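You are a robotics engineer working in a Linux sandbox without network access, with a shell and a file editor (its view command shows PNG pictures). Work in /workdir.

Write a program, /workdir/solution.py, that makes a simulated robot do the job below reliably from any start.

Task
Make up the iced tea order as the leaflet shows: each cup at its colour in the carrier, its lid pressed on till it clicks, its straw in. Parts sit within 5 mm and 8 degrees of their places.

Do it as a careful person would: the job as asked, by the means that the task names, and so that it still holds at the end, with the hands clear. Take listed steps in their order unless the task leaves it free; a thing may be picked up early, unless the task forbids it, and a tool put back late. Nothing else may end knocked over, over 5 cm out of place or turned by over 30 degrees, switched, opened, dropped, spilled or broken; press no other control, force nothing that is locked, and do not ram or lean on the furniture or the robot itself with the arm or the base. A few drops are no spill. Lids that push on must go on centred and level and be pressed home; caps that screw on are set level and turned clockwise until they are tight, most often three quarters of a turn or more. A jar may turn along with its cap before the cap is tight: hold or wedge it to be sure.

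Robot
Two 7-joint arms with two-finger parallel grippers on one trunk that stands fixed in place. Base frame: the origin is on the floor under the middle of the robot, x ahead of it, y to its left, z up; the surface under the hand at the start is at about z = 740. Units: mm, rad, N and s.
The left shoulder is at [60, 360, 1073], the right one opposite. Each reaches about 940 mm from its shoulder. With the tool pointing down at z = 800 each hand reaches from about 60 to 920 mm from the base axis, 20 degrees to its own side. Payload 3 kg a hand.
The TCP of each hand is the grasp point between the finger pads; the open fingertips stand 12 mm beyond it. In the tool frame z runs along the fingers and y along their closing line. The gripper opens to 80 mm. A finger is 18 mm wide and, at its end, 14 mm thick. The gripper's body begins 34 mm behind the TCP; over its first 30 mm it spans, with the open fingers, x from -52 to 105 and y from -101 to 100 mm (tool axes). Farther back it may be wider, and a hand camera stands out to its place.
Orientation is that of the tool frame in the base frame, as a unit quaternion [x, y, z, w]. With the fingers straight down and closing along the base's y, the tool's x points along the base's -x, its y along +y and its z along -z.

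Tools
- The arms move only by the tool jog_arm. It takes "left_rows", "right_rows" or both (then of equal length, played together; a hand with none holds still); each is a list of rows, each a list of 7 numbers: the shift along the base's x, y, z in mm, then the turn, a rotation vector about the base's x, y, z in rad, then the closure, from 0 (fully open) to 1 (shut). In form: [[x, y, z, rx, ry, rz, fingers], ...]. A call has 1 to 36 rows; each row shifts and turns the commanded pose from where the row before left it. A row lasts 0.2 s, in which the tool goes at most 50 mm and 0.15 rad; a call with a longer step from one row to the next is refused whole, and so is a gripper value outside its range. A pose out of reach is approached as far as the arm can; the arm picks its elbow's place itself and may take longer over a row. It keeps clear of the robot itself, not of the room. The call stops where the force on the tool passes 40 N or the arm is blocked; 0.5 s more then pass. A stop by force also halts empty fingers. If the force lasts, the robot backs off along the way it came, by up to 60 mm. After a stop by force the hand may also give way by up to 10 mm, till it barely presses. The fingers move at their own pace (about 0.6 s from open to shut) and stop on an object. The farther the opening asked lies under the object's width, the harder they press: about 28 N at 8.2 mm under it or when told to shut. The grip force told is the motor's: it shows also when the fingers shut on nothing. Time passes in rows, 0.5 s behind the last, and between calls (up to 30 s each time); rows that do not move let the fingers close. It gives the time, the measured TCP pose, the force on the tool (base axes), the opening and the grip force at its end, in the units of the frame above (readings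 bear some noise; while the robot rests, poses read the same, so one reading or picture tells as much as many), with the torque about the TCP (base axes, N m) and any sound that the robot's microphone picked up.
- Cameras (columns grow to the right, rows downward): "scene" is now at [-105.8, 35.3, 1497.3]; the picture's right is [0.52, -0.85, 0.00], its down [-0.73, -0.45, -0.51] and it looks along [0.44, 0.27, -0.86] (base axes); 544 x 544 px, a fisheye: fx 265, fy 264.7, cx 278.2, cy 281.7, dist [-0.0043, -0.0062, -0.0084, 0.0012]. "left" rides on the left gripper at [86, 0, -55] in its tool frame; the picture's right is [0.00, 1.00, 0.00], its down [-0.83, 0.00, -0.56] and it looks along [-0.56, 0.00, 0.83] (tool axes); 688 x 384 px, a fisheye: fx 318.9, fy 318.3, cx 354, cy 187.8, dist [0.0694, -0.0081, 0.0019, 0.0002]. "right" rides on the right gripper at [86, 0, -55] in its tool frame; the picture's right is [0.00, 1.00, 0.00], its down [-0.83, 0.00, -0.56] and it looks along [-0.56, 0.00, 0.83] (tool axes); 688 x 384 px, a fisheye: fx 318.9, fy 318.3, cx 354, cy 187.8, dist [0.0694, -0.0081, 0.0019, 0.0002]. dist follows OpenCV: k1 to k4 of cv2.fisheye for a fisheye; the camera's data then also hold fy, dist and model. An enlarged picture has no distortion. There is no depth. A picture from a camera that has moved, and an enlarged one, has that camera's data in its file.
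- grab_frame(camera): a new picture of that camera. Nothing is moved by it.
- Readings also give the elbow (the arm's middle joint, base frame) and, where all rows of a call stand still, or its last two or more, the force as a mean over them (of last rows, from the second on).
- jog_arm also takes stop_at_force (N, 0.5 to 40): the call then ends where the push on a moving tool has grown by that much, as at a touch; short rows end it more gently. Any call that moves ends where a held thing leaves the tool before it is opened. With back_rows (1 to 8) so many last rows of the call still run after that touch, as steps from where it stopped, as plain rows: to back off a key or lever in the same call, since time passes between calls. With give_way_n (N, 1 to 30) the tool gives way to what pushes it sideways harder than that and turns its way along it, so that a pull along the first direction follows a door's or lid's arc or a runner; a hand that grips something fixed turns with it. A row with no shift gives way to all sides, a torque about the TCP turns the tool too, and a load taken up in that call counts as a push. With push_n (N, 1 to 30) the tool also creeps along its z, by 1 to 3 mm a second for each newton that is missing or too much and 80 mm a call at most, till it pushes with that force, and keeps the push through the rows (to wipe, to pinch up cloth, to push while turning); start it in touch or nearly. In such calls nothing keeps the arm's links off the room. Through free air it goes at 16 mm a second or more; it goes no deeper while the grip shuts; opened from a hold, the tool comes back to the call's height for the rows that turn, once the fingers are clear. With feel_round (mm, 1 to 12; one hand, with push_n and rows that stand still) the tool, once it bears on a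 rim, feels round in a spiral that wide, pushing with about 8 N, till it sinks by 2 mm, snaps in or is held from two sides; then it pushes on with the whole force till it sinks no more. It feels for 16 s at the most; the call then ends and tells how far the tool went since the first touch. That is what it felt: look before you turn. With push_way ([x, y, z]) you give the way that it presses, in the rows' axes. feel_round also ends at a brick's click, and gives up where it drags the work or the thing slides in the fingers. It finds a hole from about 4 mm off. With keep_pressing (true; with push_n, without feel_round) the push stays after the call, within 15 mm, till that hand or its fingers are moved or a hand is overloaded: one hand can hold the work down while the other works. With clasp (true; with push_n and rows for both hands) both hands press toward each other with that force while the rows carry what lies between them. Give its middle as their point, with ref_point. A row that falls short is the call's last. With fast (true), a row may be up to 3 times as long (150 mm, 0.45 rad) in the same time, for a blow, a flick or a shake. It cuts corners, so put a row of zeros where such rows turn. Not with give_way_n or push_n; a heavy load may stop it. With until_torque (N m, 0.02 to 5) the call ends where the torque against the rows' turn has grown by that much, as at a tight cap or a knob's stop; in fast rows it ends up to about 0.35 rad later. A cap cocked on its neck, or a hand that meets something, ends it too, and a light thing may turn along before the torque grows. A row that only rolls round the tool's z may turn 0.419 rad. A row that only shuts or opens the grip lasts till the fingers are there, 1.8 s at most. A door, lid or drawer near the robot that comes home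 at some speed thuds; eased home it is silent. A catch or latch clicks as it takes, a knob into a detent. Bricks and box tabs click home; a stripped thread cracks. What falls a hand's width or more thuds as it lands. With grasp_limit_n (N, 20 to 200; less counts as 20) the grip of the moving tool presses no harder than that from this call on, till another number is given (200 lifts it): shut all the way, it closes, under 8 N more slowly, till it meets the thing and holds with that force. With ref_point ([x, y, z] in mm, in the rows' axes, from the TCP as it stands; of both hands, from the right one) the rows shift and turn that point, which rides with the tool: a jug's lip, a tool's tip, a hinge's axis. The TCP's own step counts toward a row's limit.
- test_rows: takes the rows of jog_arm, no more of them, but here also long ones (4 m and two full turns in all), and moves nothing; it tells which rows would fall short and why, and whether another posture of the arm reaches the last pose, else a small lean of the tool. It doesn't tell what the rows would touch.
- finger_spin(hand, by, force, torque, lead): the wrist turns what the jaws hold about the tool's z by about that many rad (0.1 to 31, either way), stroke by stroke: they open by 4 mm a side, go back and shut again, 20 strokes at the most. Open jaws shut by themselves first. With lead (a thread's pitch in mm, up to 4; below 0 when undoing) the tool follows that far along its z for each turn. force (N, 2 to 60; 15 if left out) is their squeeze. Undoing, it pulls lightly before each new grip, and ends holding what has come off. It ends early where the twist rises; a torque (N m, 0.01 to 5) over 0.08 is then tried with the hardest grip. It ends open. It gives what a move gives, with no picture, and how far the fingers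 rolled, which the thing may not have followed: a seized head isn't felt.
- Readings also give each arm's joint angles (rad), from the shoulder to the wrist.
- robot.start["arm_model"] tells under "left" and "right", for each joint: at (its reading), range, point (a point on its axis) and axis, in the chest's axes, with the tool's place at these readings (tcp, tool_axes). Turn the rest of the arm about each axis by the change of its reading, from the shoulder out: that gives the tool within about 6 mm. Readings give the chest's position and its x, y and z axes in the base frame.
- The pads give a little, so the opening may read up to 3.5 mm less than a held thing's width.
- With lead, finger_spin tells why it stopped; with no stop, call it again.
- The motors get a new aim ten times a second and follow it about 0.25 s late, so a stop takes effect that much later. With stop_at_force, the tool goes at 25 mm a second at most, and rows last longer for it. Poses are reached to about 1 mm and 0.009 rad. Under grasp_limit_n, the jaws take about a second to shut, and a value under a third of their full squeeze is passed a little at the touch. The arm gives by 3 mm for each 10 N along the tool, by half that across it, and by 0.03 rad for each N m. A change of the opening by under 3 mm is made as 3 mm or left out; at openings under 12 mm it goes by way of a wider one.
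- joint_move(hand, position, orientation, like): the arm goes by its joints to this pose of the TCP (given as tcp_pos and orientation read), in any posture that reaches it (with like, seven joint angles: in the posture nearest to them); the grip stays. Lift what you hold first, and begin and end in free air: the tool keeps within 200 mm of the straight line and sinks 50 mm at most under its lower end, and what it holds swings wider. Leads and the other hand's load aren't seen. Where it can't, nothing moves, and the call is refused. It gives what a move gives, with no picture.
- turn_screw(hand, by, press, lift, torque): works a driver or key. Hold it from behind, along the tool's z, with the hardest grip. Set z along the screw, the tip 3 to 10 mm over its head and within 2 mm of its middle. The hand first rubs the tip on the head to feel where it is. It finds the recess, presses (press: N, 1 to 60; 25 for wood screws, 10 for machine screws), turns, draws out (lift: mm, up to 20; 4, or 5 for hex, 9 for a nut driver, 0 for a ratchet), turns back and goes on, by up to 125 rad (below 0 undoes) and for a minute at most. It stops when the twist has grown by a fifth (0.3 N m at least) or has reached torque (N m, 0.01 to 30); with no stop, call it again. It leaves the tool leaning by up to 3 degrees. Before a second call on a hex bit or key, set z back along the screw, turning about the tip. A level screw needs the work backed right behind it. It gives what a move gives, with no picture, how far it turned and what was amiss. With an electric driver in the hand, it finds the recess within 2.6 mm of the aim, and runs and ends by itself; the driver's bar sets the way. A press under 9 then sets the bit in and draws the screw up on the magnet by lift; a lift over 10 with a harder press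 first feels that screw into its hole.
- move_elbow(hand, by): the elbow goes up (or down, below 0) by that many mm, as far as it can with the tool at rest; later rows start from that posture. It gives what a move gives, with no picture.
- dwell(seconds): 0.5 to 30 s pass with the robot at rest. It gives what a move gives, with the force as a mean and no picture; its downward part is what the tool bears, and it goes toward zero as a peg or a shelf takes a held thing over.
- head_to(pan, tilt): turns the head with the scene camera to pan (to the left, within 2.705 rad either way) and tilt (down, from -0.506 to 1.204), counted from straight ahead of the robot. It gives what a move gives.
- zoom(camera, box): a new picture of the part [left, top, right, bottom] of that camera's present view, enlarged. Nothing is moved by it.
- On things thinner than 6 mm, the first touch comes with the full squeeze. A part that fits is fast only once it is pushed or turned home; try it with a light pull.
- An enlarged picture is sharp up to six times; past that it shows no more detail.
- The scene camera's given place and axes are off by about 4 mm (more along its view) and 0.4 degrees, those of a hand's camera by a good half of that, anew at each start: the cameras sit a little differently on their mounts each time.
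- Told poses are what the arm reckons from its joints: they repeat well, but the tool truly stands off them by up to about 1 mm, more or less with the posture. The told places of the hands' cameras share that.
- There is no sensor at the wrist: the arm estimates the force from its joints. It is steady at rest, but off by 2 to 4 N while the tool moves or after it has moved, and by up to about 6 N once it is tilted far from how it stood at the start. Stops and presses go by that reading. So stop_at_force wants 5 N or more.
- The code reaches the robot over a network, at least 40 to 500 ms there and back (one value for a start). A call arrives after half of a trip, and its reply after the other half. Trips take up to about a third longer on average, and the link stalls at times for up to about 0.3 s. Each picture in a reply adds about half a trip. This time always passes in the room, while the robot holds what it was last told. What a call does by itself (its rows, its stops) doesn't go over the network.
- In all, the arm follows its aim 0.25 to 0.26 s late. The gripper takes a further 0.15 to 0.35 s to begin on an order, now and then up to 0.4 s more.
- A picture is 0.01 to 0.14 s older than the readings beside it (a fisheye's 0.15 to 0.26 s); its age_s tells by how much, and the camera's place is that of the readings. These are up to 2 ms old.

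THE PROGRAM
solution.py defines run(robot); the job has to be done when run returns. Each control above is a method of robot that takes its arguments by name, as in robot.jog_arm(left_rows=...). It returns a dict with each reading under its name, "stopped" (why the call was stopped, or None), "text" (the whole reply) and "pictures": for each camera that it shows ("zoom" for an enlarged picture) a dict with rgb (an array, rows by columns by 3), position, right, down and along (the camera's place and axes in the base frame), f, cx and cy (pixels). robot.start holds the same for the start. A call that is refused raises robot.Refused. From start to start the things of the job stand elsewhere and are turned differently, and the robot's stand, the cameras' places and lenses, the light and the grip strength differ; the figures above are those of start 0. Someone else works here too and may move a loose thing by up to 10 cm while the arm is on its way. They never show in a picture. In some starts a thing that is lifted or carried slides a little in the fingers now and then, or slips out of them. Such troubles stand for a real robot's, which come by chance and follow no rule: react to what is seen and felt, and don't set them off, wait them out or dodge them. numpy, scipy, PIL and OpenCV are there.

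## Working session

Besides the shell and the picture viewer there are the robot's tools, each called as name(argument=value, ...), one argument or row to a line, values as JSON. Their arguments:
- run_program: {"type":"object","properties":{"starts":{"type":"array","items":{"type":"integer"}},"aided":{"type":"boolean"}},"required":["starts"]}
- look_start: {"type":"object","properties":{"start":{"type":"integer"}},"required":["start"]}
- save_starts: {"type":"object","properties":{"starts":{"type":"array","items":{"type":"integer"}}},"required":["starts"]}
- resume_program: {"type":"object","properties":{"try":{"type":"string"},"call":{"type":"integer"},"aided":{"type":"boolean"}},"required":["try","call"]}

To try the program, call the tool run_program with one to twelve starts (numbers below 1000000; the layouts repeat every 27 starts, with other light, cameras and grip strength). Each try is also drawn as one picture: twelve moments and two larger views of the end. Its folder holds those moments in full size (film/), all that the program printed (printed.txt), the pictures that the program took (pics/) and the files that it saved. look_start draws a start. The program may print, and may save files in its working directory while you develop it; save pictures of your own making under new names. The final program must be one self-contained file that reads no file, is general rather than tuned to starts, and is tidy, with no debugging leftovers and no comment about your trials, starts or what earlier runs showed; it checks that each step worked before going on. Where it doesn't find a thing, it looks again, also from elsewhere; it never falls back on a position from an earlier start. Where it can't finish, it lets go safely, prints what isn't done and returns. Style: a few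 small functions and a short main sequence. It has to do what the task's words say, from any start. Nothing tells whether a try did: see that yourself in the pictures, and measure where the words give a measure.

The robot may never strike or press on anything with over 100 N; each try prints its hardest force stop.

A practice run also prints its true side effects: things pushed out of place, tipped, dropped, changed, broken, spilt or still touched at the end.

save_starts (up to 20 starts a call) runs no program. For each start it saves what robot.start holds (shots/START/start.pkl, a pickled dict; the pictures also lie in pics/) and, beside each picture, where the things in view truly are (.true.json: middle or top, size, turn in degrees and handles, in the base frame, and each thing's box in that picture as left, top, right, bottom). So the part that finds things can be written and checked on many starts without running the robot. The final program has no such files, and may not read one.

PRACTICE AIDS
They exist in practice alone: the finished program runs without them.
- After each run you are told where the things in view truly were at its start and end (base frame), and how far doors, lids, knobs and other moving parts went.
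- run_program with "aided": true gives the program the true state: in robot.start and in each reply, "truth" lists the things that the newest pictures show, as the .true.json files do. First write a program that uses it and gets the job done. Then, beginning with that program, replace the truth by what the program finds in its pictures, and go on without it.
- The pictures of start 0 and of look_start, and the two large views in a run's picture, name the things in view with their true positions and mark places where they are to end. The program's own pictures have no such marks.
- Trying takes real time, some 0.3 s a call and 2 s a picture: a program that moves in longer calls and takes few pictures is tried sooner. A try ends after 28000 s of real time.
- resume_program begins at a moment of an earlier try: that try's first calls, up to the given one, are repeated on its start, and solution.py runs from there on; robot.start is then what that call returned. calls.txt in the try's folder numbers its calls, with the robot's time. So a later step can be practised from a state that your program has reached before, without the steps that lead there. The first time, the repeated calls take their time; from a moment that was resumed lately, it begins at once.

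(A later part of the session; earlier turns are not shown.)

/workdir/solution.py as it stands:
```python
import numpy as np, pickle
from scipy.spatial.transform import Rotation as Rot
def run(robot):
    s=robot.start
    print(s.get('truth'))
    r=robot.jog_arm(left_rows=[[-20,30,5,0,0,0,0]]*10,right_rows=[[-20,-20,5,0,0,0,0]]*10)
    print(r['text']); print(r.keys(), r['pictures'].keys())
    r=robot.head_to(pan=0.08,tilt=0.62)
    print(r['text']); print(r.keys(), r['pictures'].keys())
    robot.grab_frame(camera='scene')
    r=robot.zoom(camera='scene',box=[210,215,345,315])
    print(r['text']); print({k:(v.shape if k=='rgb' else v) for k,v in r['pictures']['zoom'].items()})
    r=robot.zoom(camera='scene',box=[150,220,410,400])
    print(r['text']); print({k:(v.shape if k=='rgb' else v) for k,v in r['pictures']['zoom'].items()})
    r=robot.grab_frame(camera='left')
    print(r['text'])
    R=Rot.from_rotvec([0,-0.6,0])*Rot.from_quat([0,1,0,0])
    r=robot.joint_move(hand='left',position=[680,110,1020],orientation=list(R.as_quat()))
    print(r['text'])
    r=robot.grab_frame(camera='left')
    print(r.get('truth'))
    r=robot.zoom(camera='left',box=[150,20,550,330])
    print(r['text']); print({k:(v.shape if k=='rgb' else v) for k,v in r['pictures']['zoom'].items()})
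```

View /workdir/runs/005_start17/pics/004_zoom.png

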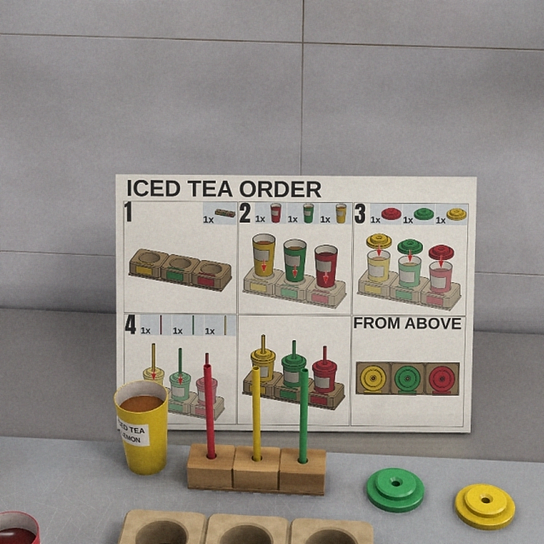

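View /workdir/runs/005_start17/pics/005_zoom.png

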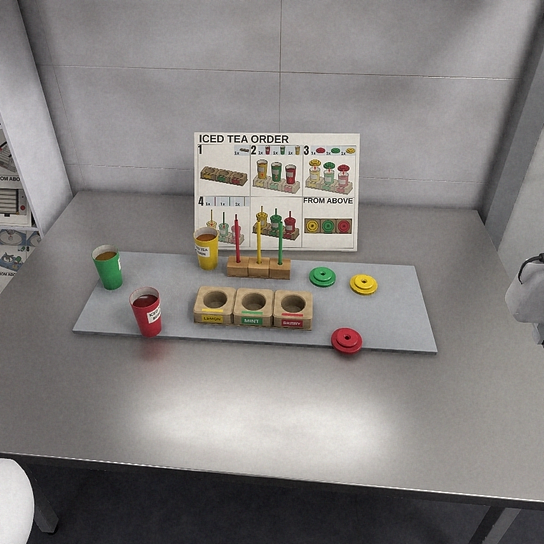

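View /workdir/runs/005_start17/pics/009_zoom.png

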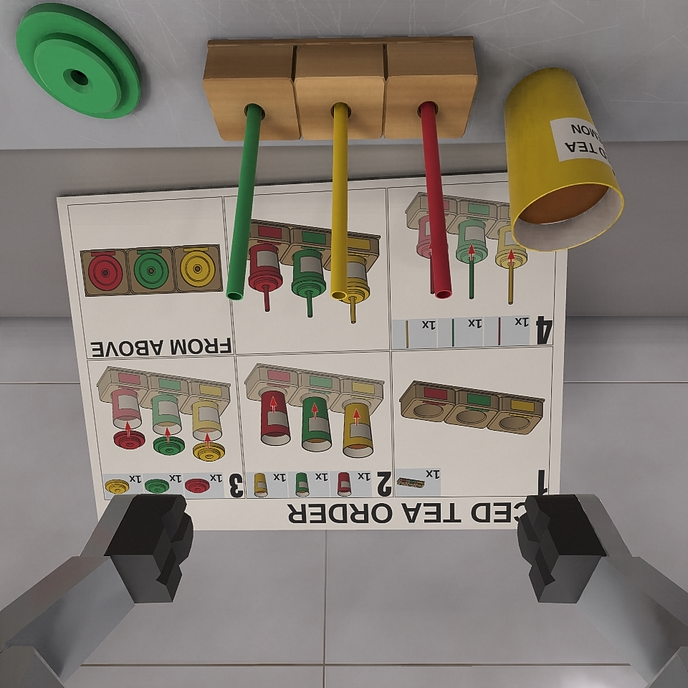

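View /workdir/runs/005_start17/film.png

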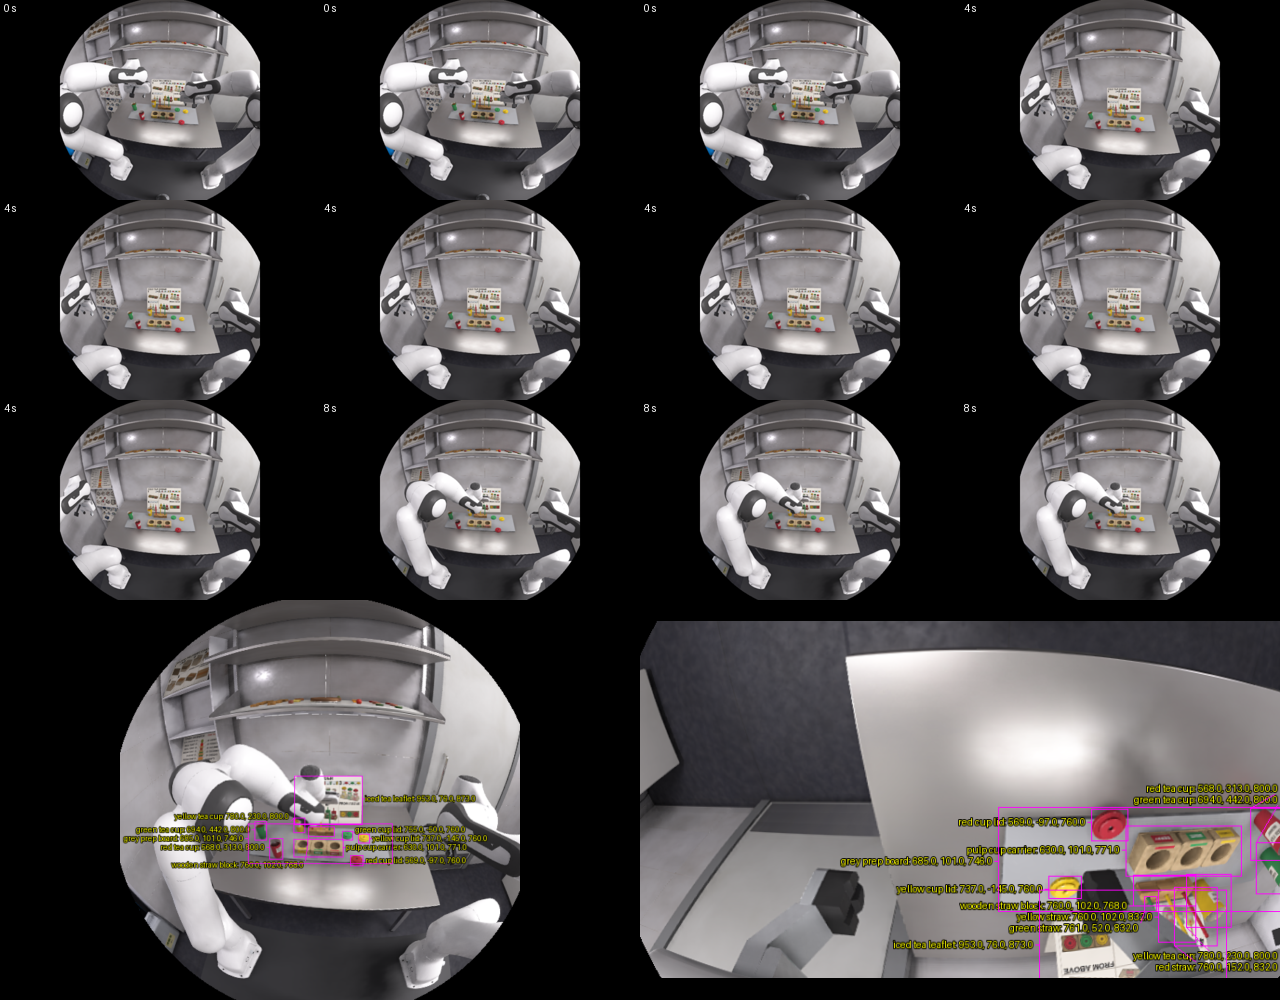

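```bash
cd /workdir && cat > devlib.py <<'E'
import numpy as np, pickle
from scipy.spatial.transform import Rotation as Rot
DOWN=Rot.from_quat([0,1,0,0])
def ori(yaw=0,pitch=0,roll=0):
    return Rot.from_euler('z',yaw,degrees=True)*Rot.from_euler('y',-pitch,degrees=True)*Rot.from_euler('x',roll,degrees=True)*DOWN
class B:
    def __init__(s,robot): s.r=robot; s.s=robot.start
    def call(s,name,**k):
        s.s=getattr(s.r,name)(**k); return s.s
    def pose(s,h): return np.array(s.s[h+'_tcp_pos']),Rot.from_quat(s.s[h+'_orientation'])
    def go(s,h,p=None,R=None,g=0,step=40,**k):
        p0,R0=s.pose(h)
        p=p0 if p is None else np.array(p,float); R=R0 if R is None else R
        d=p-p0; w=(R*R0.inv()).as_rotvec()
        n=int(max(1,np.ceil(np.linalg.norm(d)/step),np.ceil(np.linalg.norm(w)/0.14)))
        r=s.call('jog_arm',**{h+'_rows':[[*map(float,d/n),*map(float,w/n),g]]*n},**k)
        s.show(h,p,R)
        return r
    def show(s,h,p=None,R=None):
        r=s.s; p1,R1=s.pose(h)
        extra=[l for l in r['text'].split('\n') if not l.startswith(('left','right','chest','head','t:'))]
        print(r['t'],h,p1,'err',None if p is None else (p1-p).round(1),None if R is None else np.degrees((R1*R.inv()).as_rotvec()).round(2),'F',r[h+'_contact_force'],'w',r[h+'_width'],r[h+'_grasp_force'],r['stopped'],extra)
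    def cam(s,h):
        p,R=s.pose(h)
        return p+R.apply([86,0,-55]),R.apply([[0,1,0],[-.827,0,-.562],[-.562,0,.827]])
    def zoom(s,h,P,rad):
        c,A=s.cam(h); v=A@(np.array(P)-c); d=np.linalg.norm(v)
        th=np.arccos(v[2]/d); t=th*(1+.0694*th**2-.0081*th**4)
        uv=np.array([354,188])+319*t*v[:2]/max(np.linalg.norm(v[:2]),1e-9); k=319*rad/d
        box=[max(0,uv[0]-k),max(0,uv[1]-k),min(688,uv[0]+k),min(384,uv[1]+k)]
        r=s.r.zoom(camera=h,box=[int(b) for b in box]); print('zoom',[int(b) for b in box],r['text'][:60]); return r
    def truth(s,name,r=None):
        for t in (r or s.s).get('truth',[]):
            if t['name']==name: return t
E
cat > body.py <<'E'
def run(robot):
    b=B(robot)
    b.go('right',[569,-97,830],ori(0)); b.zoom('right',[569,-97,760],45)
    b.go('right',[640,-145,840],ori(0,40)); b.zoom('right',[737,-145,760],45)
    b.go('right',[500,-250,1000],ori(0))
    b.go('left',[630,101,900],ori(0)); b.zoom('left',[630,101,780],150); b.zoom('left',[630,101,780],55)
    b.go('left',[660,101,900],ori(0,-34)); b.zoom('left',[630,101,780],150);b.zoom('left',[630,101,780],55)
    b.go('left',[694,442,900],ori(0)); b.zoom('left',[694,442,810],65)
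    robot.grab_frame(camera='left')
    b.go('left',[500,100,1000],ori(0))
    b.go('right',[500,-150,1050],ori(90,56))
    b.zoom('right',[500,100,1100],180)
    b.go('left',[500,100,1000],ori(90))
    b.zoom('right',[500,100,1100],180)
    b.go('left',[500,100,1000],ori(-90),g=1)
    b.zoom('right',[500,100,1100],180)
    b.zoom('right',[500,100,1020],60)
    robot.grab_frame(camera='left')
E
cat devlib.py body.py > solution.py
```

```text
(no output)
```

run_program(
  starts=[17],
  aided=true,
)

```text
start 17: the program ran to its end; ended at 29 s after 23 calls; force stops 0; side effects: none; picture: runs/006_start17/film.png
truly, at the start (base frame, mm): pulp cup carrier middle [630.0, 101.0, 771.0], turned -89.0 degrees; yellow tea cup middle [780.0, 230.0, 800.0], turned -116.0 degrees; yellow straw middle [760.0, 102.0, 832.0], turned -89.0 degrees; green tea cup middle [694.0, 442.0, 800.0], turned 42.0 degrees; green straw middle [761.0, 52.0, 832.0], turned -89.0 degrees; red tea cup middle [568.0, 313.0, 800.0], turned -18.0 degrees; red straw middle [760.0, 152.0, 832.0], turned -89.0 degrees; yellow cup lid middle [737.0, -145.0, 760.0], turned 12.0 degrees; green cup lid middle [755.0, -50.0, 760.0], turned 168.0 degrees; red cup lid middle [569.0, -97.0, 760.0], turned 31.0 degrees; grey prep board middle [685.0, 101.0, 746.0], turned -89.0 degrees; wooden straw block middle [760.0, 102.0, 768.0], turned -89.0 degrees
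truly, at the end (base frame, mm): pulp cup carrier middle [630.0, 101.0, 771.0], turned -89.0 degrees; yellow tea cup middle [780.0, 230.0, 800.0], turned -116.0 degrees; yellow straw middle [760.0, 102.0, 832.0], turned -89.0 degrees; green tea cup middle [694.0, 442.0, 800.0], turned 42.0 degrees; green straw middle [761.0, 52.0, 832.0], turned -89.0 degrees; red tea cup middle [568.0, 313.0, 800.0], turned -18.0 degrees; red straw middle [760.0, 152.0, 832.0], turned -89.0 degrees; yellow cup lid middle [737.0, -145.0, 760.0], turned 12.0 degrees; green cup lid middle [755.0, -50.0, 760.0], turned 168.0 degrees; red cup lid middle [569.0, -97.0, 760.0], turned 31.0 degrees; grey prep board middle [685.0, 101.0, 746.0], turned -89.0 degrees; wooden straw block middle [760.0, 102.0, 768.0], turned -89.0 degrees
1.8 right [567.9 -96.9 829.8] err [-1.1  0.1 -0.2] [-0.11  0.    0.  ] F [-1.1, -1.5, 1.6] w 80.0 0.0 None []
zoom [259, 97, 448, 286] 3.46 times; it has an f, cx and cy of its own
3.7 right [ 640.4 -145.2  839.9] err [ 0.4 -0.2 -0.1] [0.32 0.38 0.12] F [-1.1, 0.8, 0.0] w 80.0 0.1 None []
zoom [284, 104, 421, 242] 4.84 times; it has an f, cx and cy of its own
5.8 right [ 499.9 -250.4 1000.1] err [-0.1 -0.4  0.1] [ 0.   -0.57  0.23] F [1.0, 0.9, 0.2] w 80.0 0.0 None []
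8.0 left [629.9 101.1 900.9] err [-0.1  0.1  0.9] [0.11 0.23 0.  ] F [-2.0, 1.3, 0.9] w 80.0 0.0 None []
zoom [109, 0, 597, 384] 1.03 times; it has an f, cx and cy of its own
zoom [263, 53, 442, 232] 3.58 times; it has an f, cx and cy of its own
10.3 left [659.6 101.6 898.8] err [-0.4  0.6 -1.2] [-0.19 -0.06  0.18] F [-1.3, -0.4, 2.2] w 80.0 0.1 None []
zoom [128, 0, 578, 384] 1.16 times; it has an f, cx and cy of its own
zoom [271, 120, 436, 285] 3.99 times; it has an f, cx and cy of its own
13.1 left [693.8 440.4 899.6] err [-0.2 -1.6 -0.4] [ 0.11 -0.11 -0.46] F [-0.4, 0.6, -0.7] w 80.0 0.0 None []
zoom [233, 45, 479, 292] 2.53 times; it has an f, cx and cy of its own
16.3 left [ 499.5  101.6 1000.2] err [-0.5  1.6  0.2] [ 0.23 -0.34  0.46] F [-1.2, -1.1, -2.2] w 80.0 0.0 None []
19.6 right [ 500.4 -149.8 1049.6] err [ 0.4  0.2 -0.4] [0.21 0.03 0.29] F [-0.3, -0.3, -1.3] w 80.0 0.1 None []
zoom [191, 107, 514, 384] 1.76 times; it has an f, cx and cy of its own
23.3 left [500.7  99.8 999.8] err [ 0.7 -0.2 -0.2] [-0.24 -0.08  0.  ] F [-1.1, 2.5, 0.5] w 80.0 0.0 None []
zoom [192, 107, 515, 384] 1.76 times; it has an f, cx and cy of its own
28.7 left [ 499.8   99.8 1000.1] err [-0.2 -0.2  0.1] [-0.32 -0.   -0.32] F [-0.9, 0.1, -0.2] w 0.0 20.8 None []
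zoom [192, 107, 515, 384] 1.76 times; it has an f, cx and cy of its own
zoom [298, 140, 409, 252] 6.03 times; it has an f, cx and cy of its own
```

```bash
cd /workdir && cat > mont.py <<'E'
import sys,cv2,numpy as np
def mont(ims,cols,size):
    out=[]
    for im in ims:
        k=size/max(im.shape[:2]); im=cv2.resize(im,None,fx=k,fy=k,interpolation=cv2.INTER_AREA if k<1 else cv2.INTER_CUBIC)
        out.append(im)
    H=max(i.shape[0] for i in out); W=max(i.shape[1] for i in out)
    rows=(len(out)+cols-1)//cols
    M=np.zeros((rows*H,cols*W,3),np.uint8)
    for i,im in enumerate(out):
        M[i//cols*H:i//cols*H+im.shape[0],i%cols*W:i%cols*W+im.shape[1]]=im
    return M
if __name__=='__main__':
    cols,size=int(sys.argv[1]),int(sys.argv[2])
    ims=[]
    for f in sys.argv[3:]:
        im=cv2.imread(f); k=max(im.shape)/size
        cv2.putText(im,f.split('/')[-1][:-4],(4,int(14*k)),0,0.45*k,(255,0,255),max(1,int(k))); ims.append(im)
    cv2.imwrite('/tmp/m.png',mont(ims,cols,size))
E
cd runs/006_start17/pics; ls *.png; python3 /workdir/mont.py 2 688 002_zoom.png 004_zoom.png 008_zoom.png 011_zoom.png
```

```text
000_left.png
000_right.png
000_scene.png
002_zoom.png
004_zoom.png
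008_zoom.png
009_zoom.png
011_zoom.png
012_zoom.png
015_zoom.png
016_left.png
020_zoom.png
022_zoom.png
025_zoom.png
026_zoom.png
027_left.png
```

View /tmp/m.png

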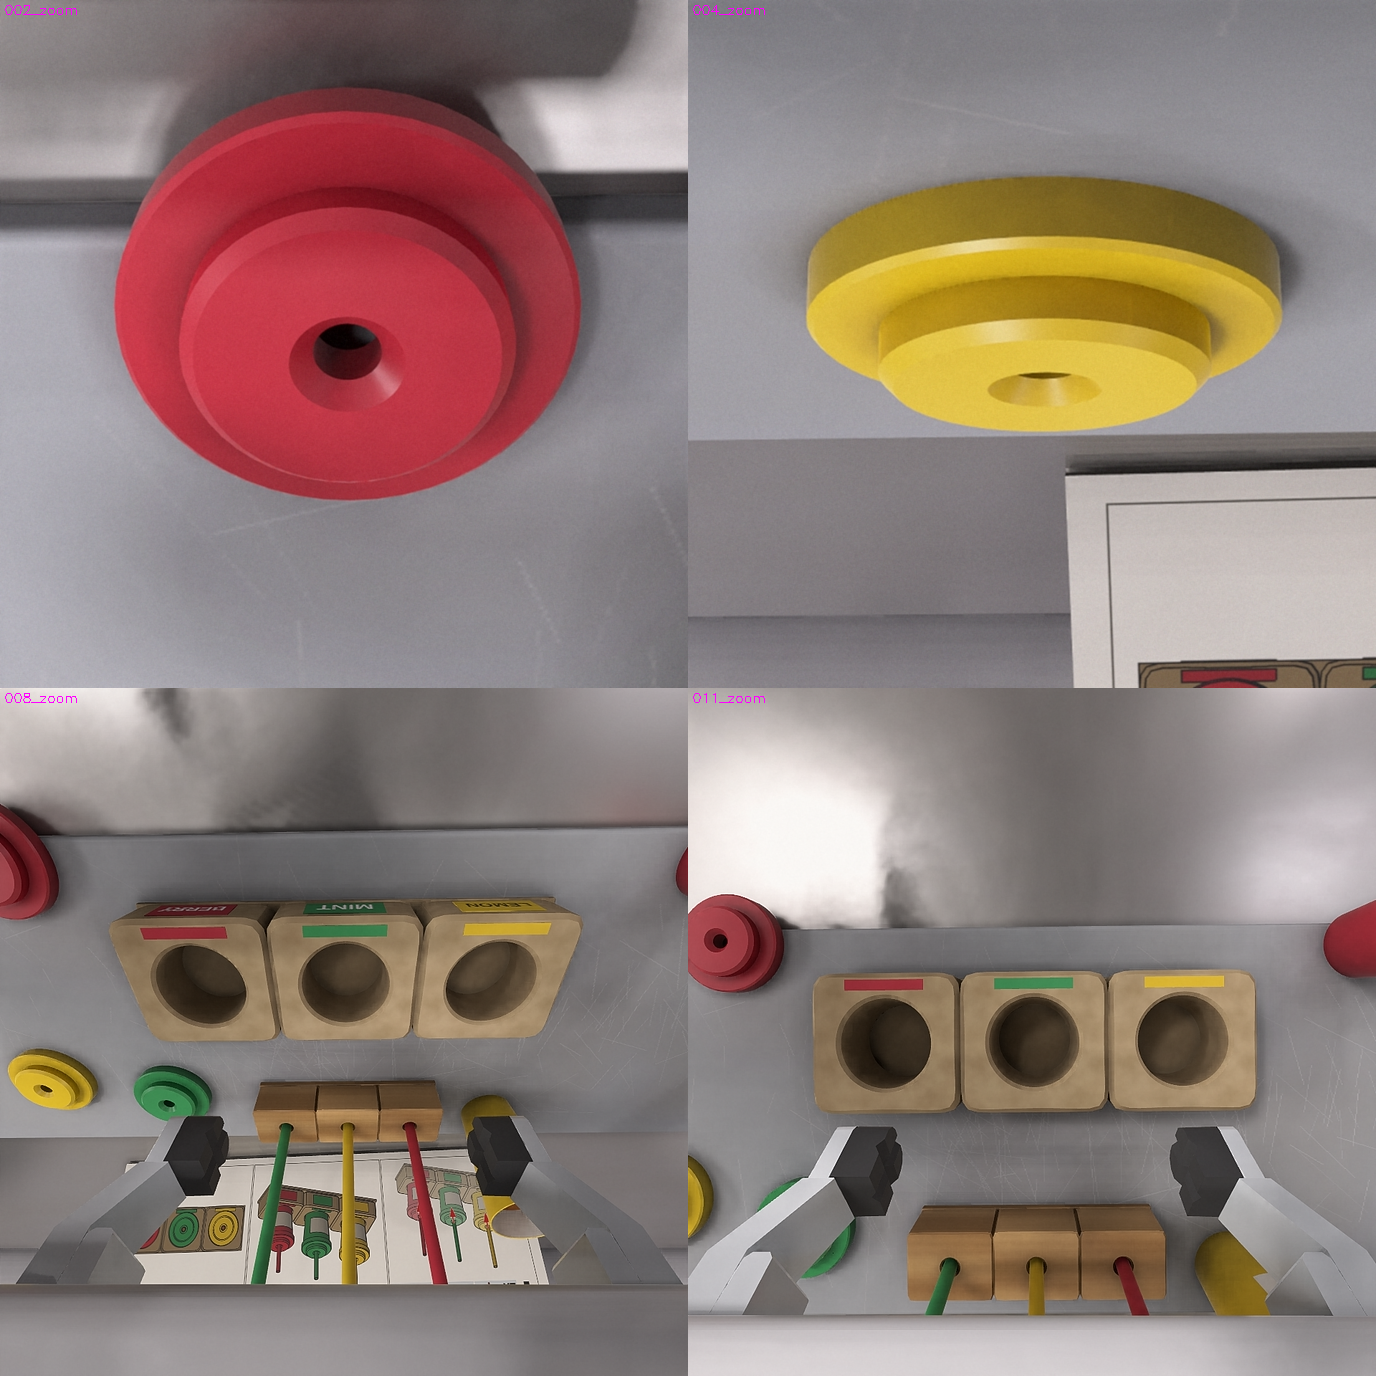

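```bash
cd /workdir/runs/006_start17/pics; python3 /workdir/mont.py 3 480 015_zoom.png 020_zoom.png 022_zoom.png 025_zoom.png 026_zoom.png 027_left.png
```

```text
(no output)
```

View /tmp/m.png

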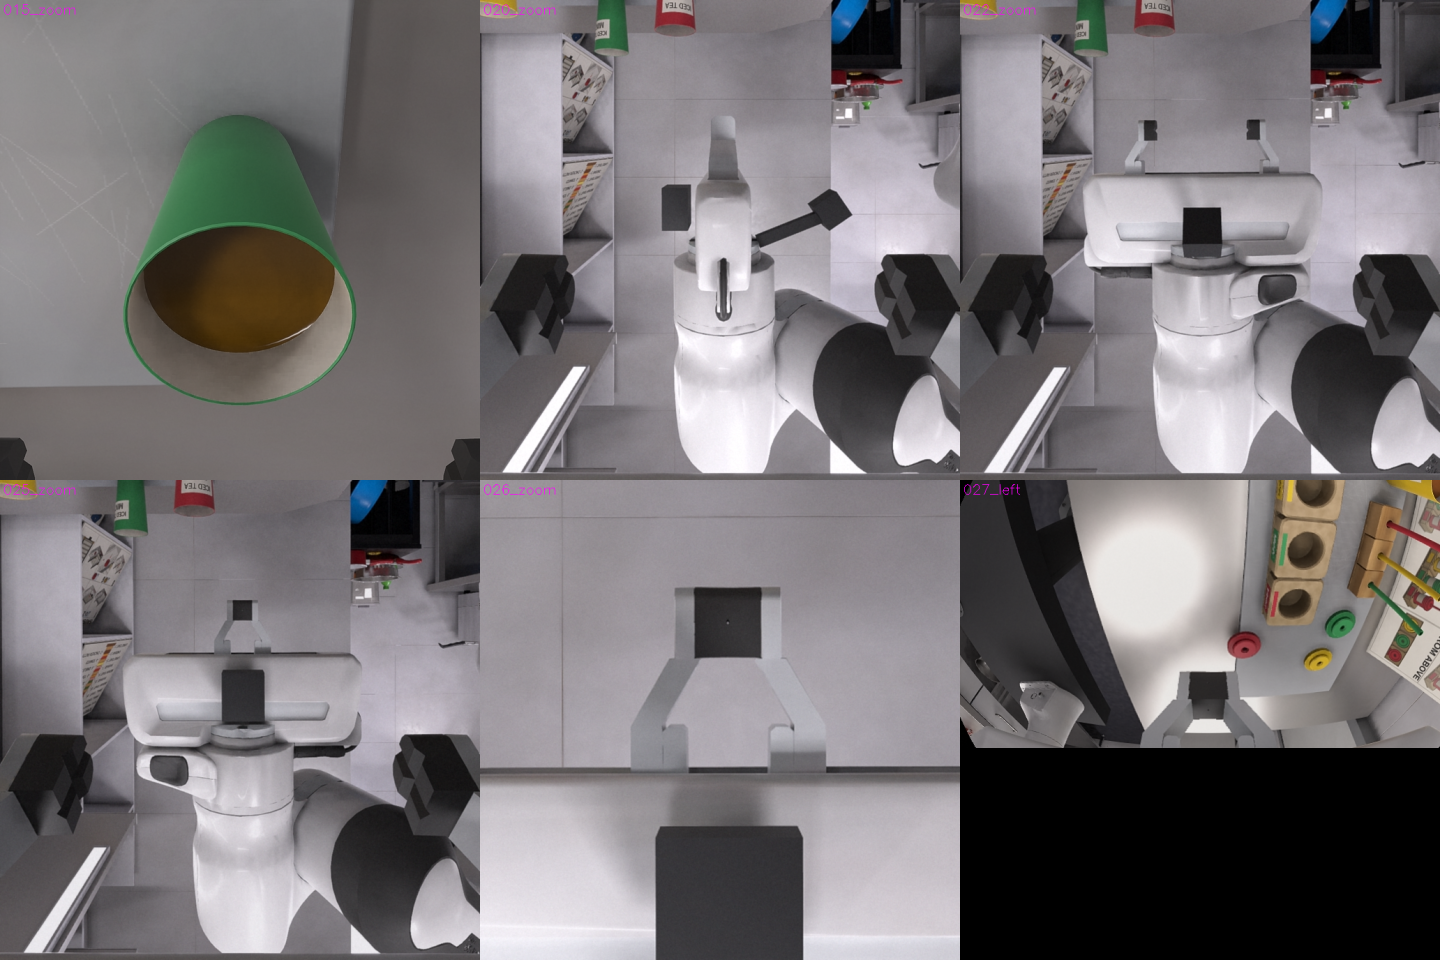

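```bash
cd /workdir && cat > camlib.py <<'E'
import json,cv2,numpy as np
def load(path):
    p=json.load(open(path.replace('.png','')+'.json'))
    p={k:(np.array(v) if isinstance(v,list) else v) for k,v in p.items()}
    p['rgb']=cv2.imread(path.replace('.png','')+'.png')[:,:,::-1].copy(); return p
def ray(p,uv):
    uv=np.atleast_2d(np.array(uv,float))
    d=np.c_[(uv[:,0]-p['cx'])/p['f'],(uv[:,1]-p['cy'])/p['f'],np.ones(len(uv))]
    return d@np.array([p['right'],p['down'],p['along']])
def hit(p,uv,val,ax=2):
    d=ray(p,uv); return p['position']+d*((val-p['position'][ax])/d[:,ax])[:,None]
E
python3 - <<'E'
import sys; sys.path.insert(0,'/workdir')
from camlib import *
np.set_printoptions(precision=1,suppress=True)
D='/workdir/runs/006_start17/pics/'
p=load(D+'011_zoom'); o=np.array([688,688])
print('stripes',hit(p,np.array([[844,979],[923,990],[994,978],[1073,989],[1144,976],[1224,987]])-o,790))
print('holes',hit(p,np.array([[836,1044],[932,1044],[884,996],[884,1091],[985,1042],[1081,1042],[1136,1041],[1232,1041],[813,1044],[1256,1041],[1033,971],[1033,1108]])-o,790))
k=688/480
p=load(D+'020_zoom'); 
print('side',hit(p,(np.array([[662,186],[690,230],[808,205],[831,189],[852,215],[830,231],[755,240],[673,262],[776,262],[673,330],[776,330]])-[480,0])*k,100,1)-[499.5,101.6,1000.2])
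print('side near',hit(p,(np.array([[698,181],[748,181],[698,290],[750,290],[722,320]])-[480,0])*k,5,1)-[499.5,101.6,1000.2])
print('side finger',hit(p,(np.array([[711,117],[735,117],[708,177],[738,177]])-[480,0])*k,48,1)-[499.5,101.6,1000.2])
p=load(D+'022_zoom'); 
print('front',hit(p,(np.array([[1138,121],[1157,121],[1157,140],[1124,163],[1124,172],[1098,174],[1084,190],[1322,190],[1084,265],[1310,290]])-[960,0])*k,100,1)-[500.7,99.8,999.8])
p=load(D+'026_zoom'); 
print('shut',hit(p,(np.array([[675,588],[695,588],[728,622],[695,657],[631,722],[631,770],[688,730]])-[480,480])*k,91,1)-[499.8,99.8,1000.1])
p=load(D+'004_zoom'); o=np.array([688,0])
print('lid near skirt',hit(p,np.array([[1044,176],[1044,236],[1044,248]])-o,737-31.5,0))
print('lid near boss',hit(p,np.array([[1044,275],[1044,318],[1044,340]])-o,737-22,0))
print('lid top',hit(p,np.array([[1044,340],[1044,431],[990,388],[1100,388],[879,368],[1211,368]])-o,768,2))
print('lid w',hit(p,np.array([[807,310],[1281,310]])-o,761,2))
p=load(D+'002_zoom')
print('hole',hit(p,np.array([[289,365],[404,365]]),768,2),hit(p,np.array([[314,352],[382,352]]),765,2))
p=load(D+'015_zoom')
print('cup',hit(p,np.array([[123,315],[356,315],[240,222],[240,405]])*k,847,2),hit(p,np.array([[240,115]])*k,752,2),hit(p,np.array([[240,352]])*k,694+27,0))
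E
```

```text
stripes [[595.2  -4.  790. ]
 [601.2  39.5 790. ]
 [594.5  78.5 790. ]
 [600.5 121.8 790. ]
 [593.3 160.7 790. ]
 [599.3 204.4 790. ]]
holes [[631.   -8.5 790. ]
 [630.8  44.4 790. ]
 [604.5  18.  790. ]
 [656.8  18.  790. ]
 [629.7  73.6 790. ]
 [629.5 126.3 790. ]
 [628.9 156.4 790. ]
 [628.8 208.9 790. ]
 [631.  -21.2 790. ]
 [628.8 222.  790. ]
 [590.7  99.9 790. ]
 [665.9 100.  790. ]]
side [[  53.5   -1.6   44. ]
 [  29.1   -1.6   82.6]
 [ -74.5   -1.6   60.9]
 [ -94.6   -1.6   46.9]
 [-113.1   -1.6   69.8]
 [ -93.8   -1.6   83.8]
 [ -27.9   -1.6   91.6]
 [  44.1   -1.6  110.7]
 [ -46.3   -1.6  111. ]
 [  44.3   -1.6  170.6]
 [ -46.3   -1.6  170.9]]
side near [[ 16.3 -96.6  31. ]
 [-15.4 -96.6  31. ]
 [ 16.5 -96.6 100.2]
 [-16.5 -96.6 100.3]
 [  1.3 -96.6 119.3]]
side finger [[  9.1 -53.6 -12.6]
 [ -8.7 -53.6 -12.6]
 [ 11.5 -53.6  31.9]
 [-10.8 -53.6  32. ]]
front [[  54.8    0.2  -13. ]
 [  38.1    0.2  -12.9]
 [  38.2    0.2    3.7]
 [  67.2    0.2   23.8]
 [  67.2    0.2   31.7]
 [  90.     0.2   33.4]
 [ 102.4    0.2   47.4]
 [-106.5    0.2   48. ]
 [ 102.7    0.2  113.4]
 [ -95.9    0.2  136. ]]
shut [[ 12.4  -8.8 -13.3]
 [  7.5  -8.8 -13.3]
 [ -0.7  -8.8  -4.8]
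 [  7.5  -8.8   3.9]
 [ 23.5  -8.8  20. ]
 [ 23.5  -8.8  32. ]
 [  9.3  -8.8  22.1]]
lid near skirt [[ 705.5 -142.8  749.5]
 [ 705.5 -142.9  757.1]
 [ 705.5 -142.9  758.6]]
lid near boss [[ 715.  -142.8  758.2]
 [ 715.  -142.9  763.7]
 [ 715.  -142.9  766.5]]
lid top [[ 710.6 -142.9  768. ]
 [ 750.  -142.7  768. ]
 [ 729.4 -149.8  768. ]
 [ 729.6 -135.6  768. ]
 [ 721.  -163.2  768. ]
 [ 721.4 -122.2  768. ]]
lid w [[ 719.3 -172.1  761. ]
 [ 719.8 -113.5  761. ]]
hole [[ 567.2 -104.1  768. ]
 [ 567.1  -89.2  768. ]] [[ 567.2 -100.9  765. ]
 [ 567.2  -91.9  765. ]]
cup [[690.4 414.6 847. ]
 [690.8 470.5 847. ]
 [665.3 442.6 847. ]
 [721.4 442.6 847. ]] [[673.  443.7 752. ]] [[721.  442.9 826. ]]
```

```bash
cd /workdir && cat > body.py <<'E'
def T(b,robot,names,cam='scene'):
    r=robot.grab_frame(camera=cam)
    for n in names:
        t=b.truth(n,r); print('   T',n,t and (t['centre'],t['yaw'],t['tilt'],t['foot_top_z']))
def run(robot):
    b=B(robot)
    N=['pulp cup carrier','red tea cup','red cup lid','red straw']
    b.go('right',[450,-350,1050],ori(0))
    b.go('left',[568,313,900],ori(90)); b.go('left',[568,313,835],ori(90),step=20)
    b.go('left',g=1,grasp_limit_n=20)
    b.go('left',[568,313,960],ori(90),g=1)
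    b.go('left',[631,17,910],ori(90),g=1); T(b,robot,N[1:2],'left')
    b.go('left',[631,17,820],ori(90),g=1,step=5,stop_at_force=6)
    T(b,robot,N[:2],'left')
    b.go('left',g=0)
    b.go('left',[631,17,950],ori(90))
    b.go('left',[500,350,1000],ori(0))
    b.go('right',[569,-97,830],ori(0),g=0.3)
    b.go('right',[569,-97,774],ori(0),g=0.3,step=5,stop_at_force=6)
    b.go('right',g=1,grasp_limit_n=20)
    b.go('right',[569,-97,930],ori(0),g=1)
    b.go('right',[631,17,930],ori(0),g=1); T(b,robot,N[:3],'right')
    b.go('right',[631,17,890],ori(0),g=1)
    b.go('right',[631,17,850],ori(0),g=1,step=2,stop_at_force=6); T(b,robot,N[:3],'right')
    for i in range(8):
        b.call('jog_arm',right_rows=[[0,0,-1.5,0,0,0,1]]); b.show('right')
        if abs(b.s['right_contact_force'][2])>27: break
    T(b,robot,N[:3],'right')
    b.go('right',g=0.2)
    b.go('right',[631,17,950],ori(0),g=0.2);T(b,robot,N[:3],'right')
    b.go('right',[450,-350,1050],ori(0))
    b.go('left',[760,152,960],ori(0),g=0.5);T(b,robot,N[3:],'left')
    b.go('left',[760,152,895],ori(0),g=0.5,step=20)
    b.go('left',g=1)
    b.go('left',[760,152,1030],ori(0),g=1,step=20)
    b.go('left',[631,17,1020],ori(0),g=1);T(b,robot,N,'left')
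    b.go('left',[631,17,885],ori(0),g=1,step=5,stop_at_force=8);T(b,robot,N,'left')
    b.go('left',g=0.5);T(b,robot,N,'left')
    b.go('left',[631,17,1050],ori(0),g=0.5);T(b,robot,N,'left')
E
cat devlib.py body.py > solution.py
```

```text
(no output)
```

run_program(
  starts=[17],
  aided=true,
)

```text
start 17: the program ran to its end; ended at 72 s after 47 calls; force stops 0; side effects: none; picture: runs/007_start17/film.png
truly, at the start (base frame, mm): pulp cup carrier middle [630.0, 101.0, 771.0], turned -89.0 degrees; yellow tea cup middle [780.0, 230.0, 800.0], turned -116.0 degrees; yellow straw middle [760.0, 102.0, 832.0], turned -89.0 degrees; green tea cup middle [694.0, 442.0, 800.0], turned 42.0 degrees; green straw middle [761.0, 52.0, 832.0], turned -89.0 degrees; red tea cup middle [568.0, 313.0, 800.0], turned -18.0 degrees; red straw middle [760.0, 152.0, 832.0], turned -89.0 degrees; yellow cup lid middle [737.0, -145.0, 760.0], turned 12.0 degrees; green cup lid middle [755.0, -50.0, 760.0], turned 168.0 degrees; red cup lid middle [569.0, -97.0, 760.0], turned 31.0 degrees; grey prep board middle [685.0, 101.0, 746.0], turned -89.0 degrees; wooden straw block middle [760.0, 102.0, 768.0], turned -89.0 degrees
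truly, at the end (base frame, mm): pulp cup carrier middle [631.0, 101.0, 771.0], turned -89.0 degrees; yellow tea cup middle [780.0, 230.0, 800.0], turned -116.0 degrees; yellow straw middle [760.0, 102.0, 832.0], turned -89.0 degrees; green tea cup middle [694.0, 442.0, 800.0], turned 42.0 degrees; green straw middle [761.0, 52.0, 832.0], turned -89.0 degrees; red tea cup middle [633.0, 17.0, 804.0], turned -17.0 degrees; red straw middle [632.0, 17.0, 835.0], turned -90.0 degrees; yellow cup lid middle [737.0, -145.0, 760.0], turned 12.0 degrees; green cup lid middle [755.0, -50.0, 760.0], turned 168.0 degrees; red cup lid middle [633.0, 17.0, 853.0], turned 31.0 degrees; grey prep board middle [685.0, 101.0, 746.0], turned -89.0 degrees; wooden straw block middle [760.0, 102.0, 768.0], turned -89.0 degrees; iced tea leaflet middle [953.0, 76.0, 873.0], turned -86.0 degrees
  T red cup lid ([633.0, 17.0, 853.0], 31.0, 0, [845.0, 861.0])
50.5 right [ 449.8 -349.9 1049. ] err [-0.2  0.1 -1. ] [ 0.34  0.   -0.23] F [1.4, 0.4, 0.1] w 79.6 0.0 None []
53.0 left [759.8 152.3 961.4] err [-0.2  0.3  1.4] [-0.23  0.   -0.23] F [-0.1, 1.2, -1.4] w 39.8 0.1 None []
   T red straw ([760.0, 152.0, 832.0], -89.0, 0, [757.0, 907.0])
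54.6 left [759.5 151.2 893.8] err [-0.5 -0.8 -1.2] [0.34 0.11 0.34] F [-0.8, 2.4, -0.3] w 39.8 0.1 None []
56.7 left [759.6 151.3 893.9] err [0.1 0.1 0.1] [ 0.   -0.11 -0.  ] F [0.4, 2.0, -1.3] w 7.4 20.1 None []
58.8 left [ 760.4  152.8 1030. ] err [0.4 0.8 0. ] [ 0.23 -0.11 -0.11] F [0.5, 0.7, -1.3] w 7.4 20.0 None []
61.2 left [ 632.    17.7 1018.9] err [ 1.   0.7 -1.1] [-0.23  0.    0.  ] F [1.2, 2.9, -1.5] w 7.4 20.4 None []
   T pulp cup carrier ([631.0, 101.0, 771.0], -89.0, 0, [752.0, 790.0])
   T red tea cup ([633.0, 17.0, 804.0], -17.0, 0, [756.0, 851.0])
   T red cup lid ([633.0, 17.0, 853.0], 31.0, 0, [845.0, 861.0])
   T red straw ([632.0, 17.0, 957.0], -90.0, 0, [882.0, 1032.0])
67.5 left [632.7  16.8 896.8] err [ 1.7 -0.2 11.8] [-0.23  0.    0.  ] F [0.5, 1.2, 1.6] w 7.4 20.4 stopped in row 27 (left hand): the force on the tool changed by as much as was asked; the commanded pose now lies on the row's line, as far along as the tool got ["stopped in row 27 (left hand): the force on the tool changed by as much as was asked; the commanded pose now lies on the row's line, as far along as the tool got"]
   T pulp cup carrier ([631.0, 101.0, 771.0], -89.0, 0, [752.0, 790.0])
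   T red tea cup ([633.0, 17.0, 804.0], -17.0, 0, [756.0, 851.0])
   T red cup lid ([633.0, 17.0, 853.0], 31.0, 0, [845.0, 861.0])
   T red straw ([632.0, 17.0, 835.0], -90.0, 1, [760.0, 910.0])
69.7 left [631.5  16.7 896.9] err [-1.2 -0.1  0.1] [ 0.   -0.11  0.  ] F [0.2, 0.7, -0.2] w 40.6 0.2 None []
   T pulp cup carrier ([631.0, 101.0, 771.0], -89.0, 0, [752.0, 790.0])
   T red tea cup ([633.0, 17.0, 804.0], -17.0, 0, [756.0, 851.0])
   T red cup lid ([633.0, 17.0, 853.0], 31.0, 0, [845.0, 861.0])
   T red straw ([632.0, 17.0, 835.0], -90.0, 1, [760.0, 910.0])
71.4 left [ 630.6   16.8 1049.7] err [-0.4 -0.2 -0.3] [0.   0.11 0.  ] F [1.4, 2.3, -2.6] w 40.6 0.0 None []
   T pulp cup carrier ([631.0, 101.0, 771.0], -89.0, 0, [752.0, 790.0])
   T red tea cup ([633.0, 17.0, 804.0], -17.0, 0, [756.0, 851.0])
   T red cup lid ([633.0, 17.0, 853.0], 31.0, 0, [845.0, 861.0])
   T red straw ([632.0, 17.0, 835.0], -90.0, 1, [760.0, 910.0])
```

```bash
cd /workdir && head -42 runs/007_start17/printed.txt
```

```text
1.8 right [ 449.3 -350.4 1049.7] err [-0.7 -0.4 -0.3] [ 0.11 -0.11  0.  ] F [-0.2, 0.4, 0.9] w 80.0 0.0 None []
4.9 left [568.1 312.5 901.2] err [ 0.1 -0.5  1.2] [0.16 0.32 0.32] F [-0.5, 2.1, -2.3] w 80.0 0.0 None []
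6.3 left [568.  312.9 833.6] err [ 0.  -0.1 -1.4] [-0.24 -0.24  0.  ] F [0.3, 1.7, 0.4] w 80.0 0.0 None []
8.7 left [567.9 313.  833.8] err [-0.1  0.1  0.2] [ 0.08 -0.08 -0.49] F [0.3, 1.6, -1.0] w 56.6 16.3 None []
10.2 left [567.5 312.9 961. ] err [-0.5 -0.1  1. ] [0.16 0.16 0.08] F [-1.8, 0.0, -0.7] w 56.6 16.5 None []
12.4 left [631.6  16.6 909.4] err [ 0.6 -0.4 -0.6] [-0.   -0.16  0.08] F [-0.9, 0.4, -2.4] w 56.6 15.4 None []
   T red tea cup ([631.0, 16.0, 875.0], -18.0, 0, [827.0, 923.0])
16.5 left [632.1  17.3 837.6] err [ 1.1  0.3 17.6] [-0.08 -0.24  0.08] F [0.2, -0.6, 0.3] w 56.6 15.7 stopped in row 16 (left hand): the force on the tool changed by as much as was asked; the commanded pose now lies on the row's line, as far along as the tool got ["stopped in row 16 (left hand): the force on the tool changed by as much as was asked; the commanded pose now lies on the row's line, as far along as the tool got"]
   T pulp cup carrier ([631.0, 101.0, 771.0], -89.0, 0, [752.0, 790.0])
   T red tea cup ([632.0, 17.0, 804.0], -17.0, 0, [756.0, 852.0])
17.9 left [631.1  17.  837.7] err [-1.  -0.3  0.1] [0. 0. 0.] F [0.2, 1.3, -0.4] w 79.6 0.0 None []
19.3 left [631.2  17.3 949.5] err [ 0.2  0.3 -0.5] [0.24 0.24 0.16] F [-1.1, 1.5, -2.1] w 79.6 0.1 None []
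22.3 left [ 500.3  349.4 1000. ] err [ 0.3 -0.6  0. ] [-0.34  0.   -0.57] F [-1.0, 0.6, -0.4] w 79.6 0.1 None []
24.8 right [568.8 -96.6 830. ] err [-0.2  0.4  0. ] [-0.23  0.11  0.  ] F [-0.5, -0.2, 0.4] w 56.2 0.1 None []
27.8 right [568.9 -96.2 773.7] err [-0.1  0.8 -0.3] [-0.11 -0.11  0.  ] F [0.6, -1.8, 2.5] w 56.2 0.1 None []
29.8 right [568.9 -96.3 773.7] err [ 0.  -0.1  0. ] [0.46 0.11 0.  ] F [0.3, -0.3, 0.4] w 42.5 16.1 None []
31.2 right [568.9 -97.4 930.1] err [-0.1 -0.4  0.1] [-0.23  0.11  0.11] F [0.3, 1.7, -1.9] w 42.5 16.0 None []
32.6 right [630.9  17.9 930.3] err [-0.1  0.9  0.3] [-0.23  0.    0.11] F [0.2, -0.6, 0.4] w 42.5 16.2 None []
   T pulp cup carrier ([631.0, 101.0, 771.0], -89.0, 0, [752.0, 790.0])
   T red tea cup ([631.0, 17.0, 804.0], -17.0, 0, [756.0, 851.0])
   T red cup lid ([631.0, 18.0, 917.0], 31.0, 0, [908.0, 925.0])
33.9 right [631.3  16.5 890.2] err [ 0.3 -0.5  0.2] [ 0.34 -0.34 -0.34] F [-0.4, 0.0, 2.2] w 42.5 16.0 None []
37.6 right [631.1  16.9 868.2] err [ 0.1 -0.1 18.2] [ 0.23 -0.23  0.11] F [1.1, 0.4, 0.3] w 42.5 15.8 stopped in row 16 (right hand): the force on the tool changed by as much as was asked; the commanded pose now lies on the row's line, as far along as the tool got ["stopped in row 16 (right hand): the force on the tool changed by as much as was asked; the commanded pose now lies on the row's line, as far along as the tool got"]
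   T pulp cup carrier ([631.0, 101.0, 771.0], -89.0, 0, [752.0, 790.0])
   T red tea cup ([631.0, 17.0, 804.0], -17.0, 0, [756.0, 851.0])
   T red cup lid ([632.0, 17.0, 855.0], 31.0, 0, [846.0, 863.0])
38.6 right [631.4  17.1 868. ] err None None F [0.2, -0.1, 3.4] w 42.5 15.9 None []
39.5 right [631.5  17.1 868. ] err None None F [0.4, 0.5, 4.5] w 42.5 15.8 None []
40.4 right [632.1  17.1 867.7] err None None F [-1.2, 0.8, 8.0] w 42.5 16.3 None []
41.2 right [632.4  17.2 867.6] err None None F [-1.3, 0.4, 10.1] w 42.5 15.9 None []
42.0 right [632.6  17.  867.7] err None None F [-1.4, 0.4, 11.6] w 42.5 15.6 None []
42.9 right [632.3  17.2 866.1] err None None F [-0.6, 0.3, 14.6] w 42.5 16.2 None ['heard: snap']
43.7 right [632.8  17.3 866. ] err None None F [-2.0, -0.7, 16.0] w 42.5 15.5 None []
44.5 right [632.8  17.3 865.9] err None None F [-1.4, -0.6, 17.4] w 42.5 15.3 None []
   T pulp cup carrier ([631.0, 101.0, 771.0], -89.0, 0, [752.0, 790.0])
   T red tea cup ([633.0, 17.0, 803.0], -17.0, 0, [755.0, 851.0])
   T red cup lid ([633.0, 17.0, 853.0], 32.0, 0, [845.0, 861.0])
46.2 right [633.1  17.3 866.1] err [0.3 0.  0.2] [-0.11 -0.11 -0.  ] F [-1.0, 0.8, 2.6] w 63.6 0.1 None []
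47.5 right [629.4  16.1 939.5] err [ -1.6  -0.9 -10.5] [-0.34  0.57  0.11] F [1.5, 1.4, 0.4] w 63.6 0.1 None []
   T pulp cup carrier ([631.0, 101.0, 771.0], -89.0, 0, [752.0, 790.0])
   T red tea cup ([633.0, 17.0, 804.0], -17.0, 0, [756.0, 851.0])
   T red cup lid ([633.0, 17.0, 853.0], 31.0, 0, [845.0, 861.0])
```

```bash
cd /workdir && python3 - <<'E'
s=open('devlib.py').read()
s=s.replace("r['stopped'],extra)","[e[:70] for e in extra])")
s+='''
def T(b,robot,names,cam='scene'):
    r=robot.grab_frame(camera=cam)
    for n in names:
        t=b.truth(n,r); print('   T',n,t and (t['centre'],t['yaw'],t['tilt'],t['foot_top_z']))
'''
open('devlib.py','w').write(s)
E
cat > body.py <<'E'
def run(robot):
    b=B(robot)
    N=['pulp cup carrier','red tea cup','green tea cup']
    b.go('right',[400,-400,1050],ori(0))
    b.go('left',[330,560,1100],ori(0))
    b.call('head_to',pan=0.15,tilt=0.75)
    robot.zoom(camera='scene',box=[140,170,410,400])
    b.go('left',[539,365,900],ori(60)); b.zoom('left',[539,365,765],80)
    b.go('left',[539,365,900],ori(-60)); b.zoom('left',[539,365,765],80)
    c=np.array([599,148])+31*np.array([.656,.755])
    b.go('left',[*c,900],ori(-41),g=.55); T(b,robot,N[:1],'left')
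    b.go('left',[*c,787],ori(-41),g=.55,step=5,stop_at_force=6)
    b.go('left',g=1,grasp_limit_n=20);T(b,robot,N[:1],'left')
    b.go('left',[*c,830],g=1,step=10);T(b,robot,N[:1],'left')
    b.go('left',[685+31,140,830],ori(-90),g=1,step=10);T(b,robot,N[:1],'left')
    b.go('left',[685+31,140,780],ori(-90),g=1,step=5,stop_at_force=6);T(b,robot,N[:1],'left')
    b.go('left',g=.55)
    b.go('left',[685+31,140,950],ori(-90),g=.55);T(b,robot,N[:1],'left')
E
cat devlib.py body.py > solution.py
```

```text
(no output)
```

```bash
cd /workdir && sed -i 's/685+31/662+31/g' body.py && cat devlib.py body.py > solution.py
```

```text
(no output)
```

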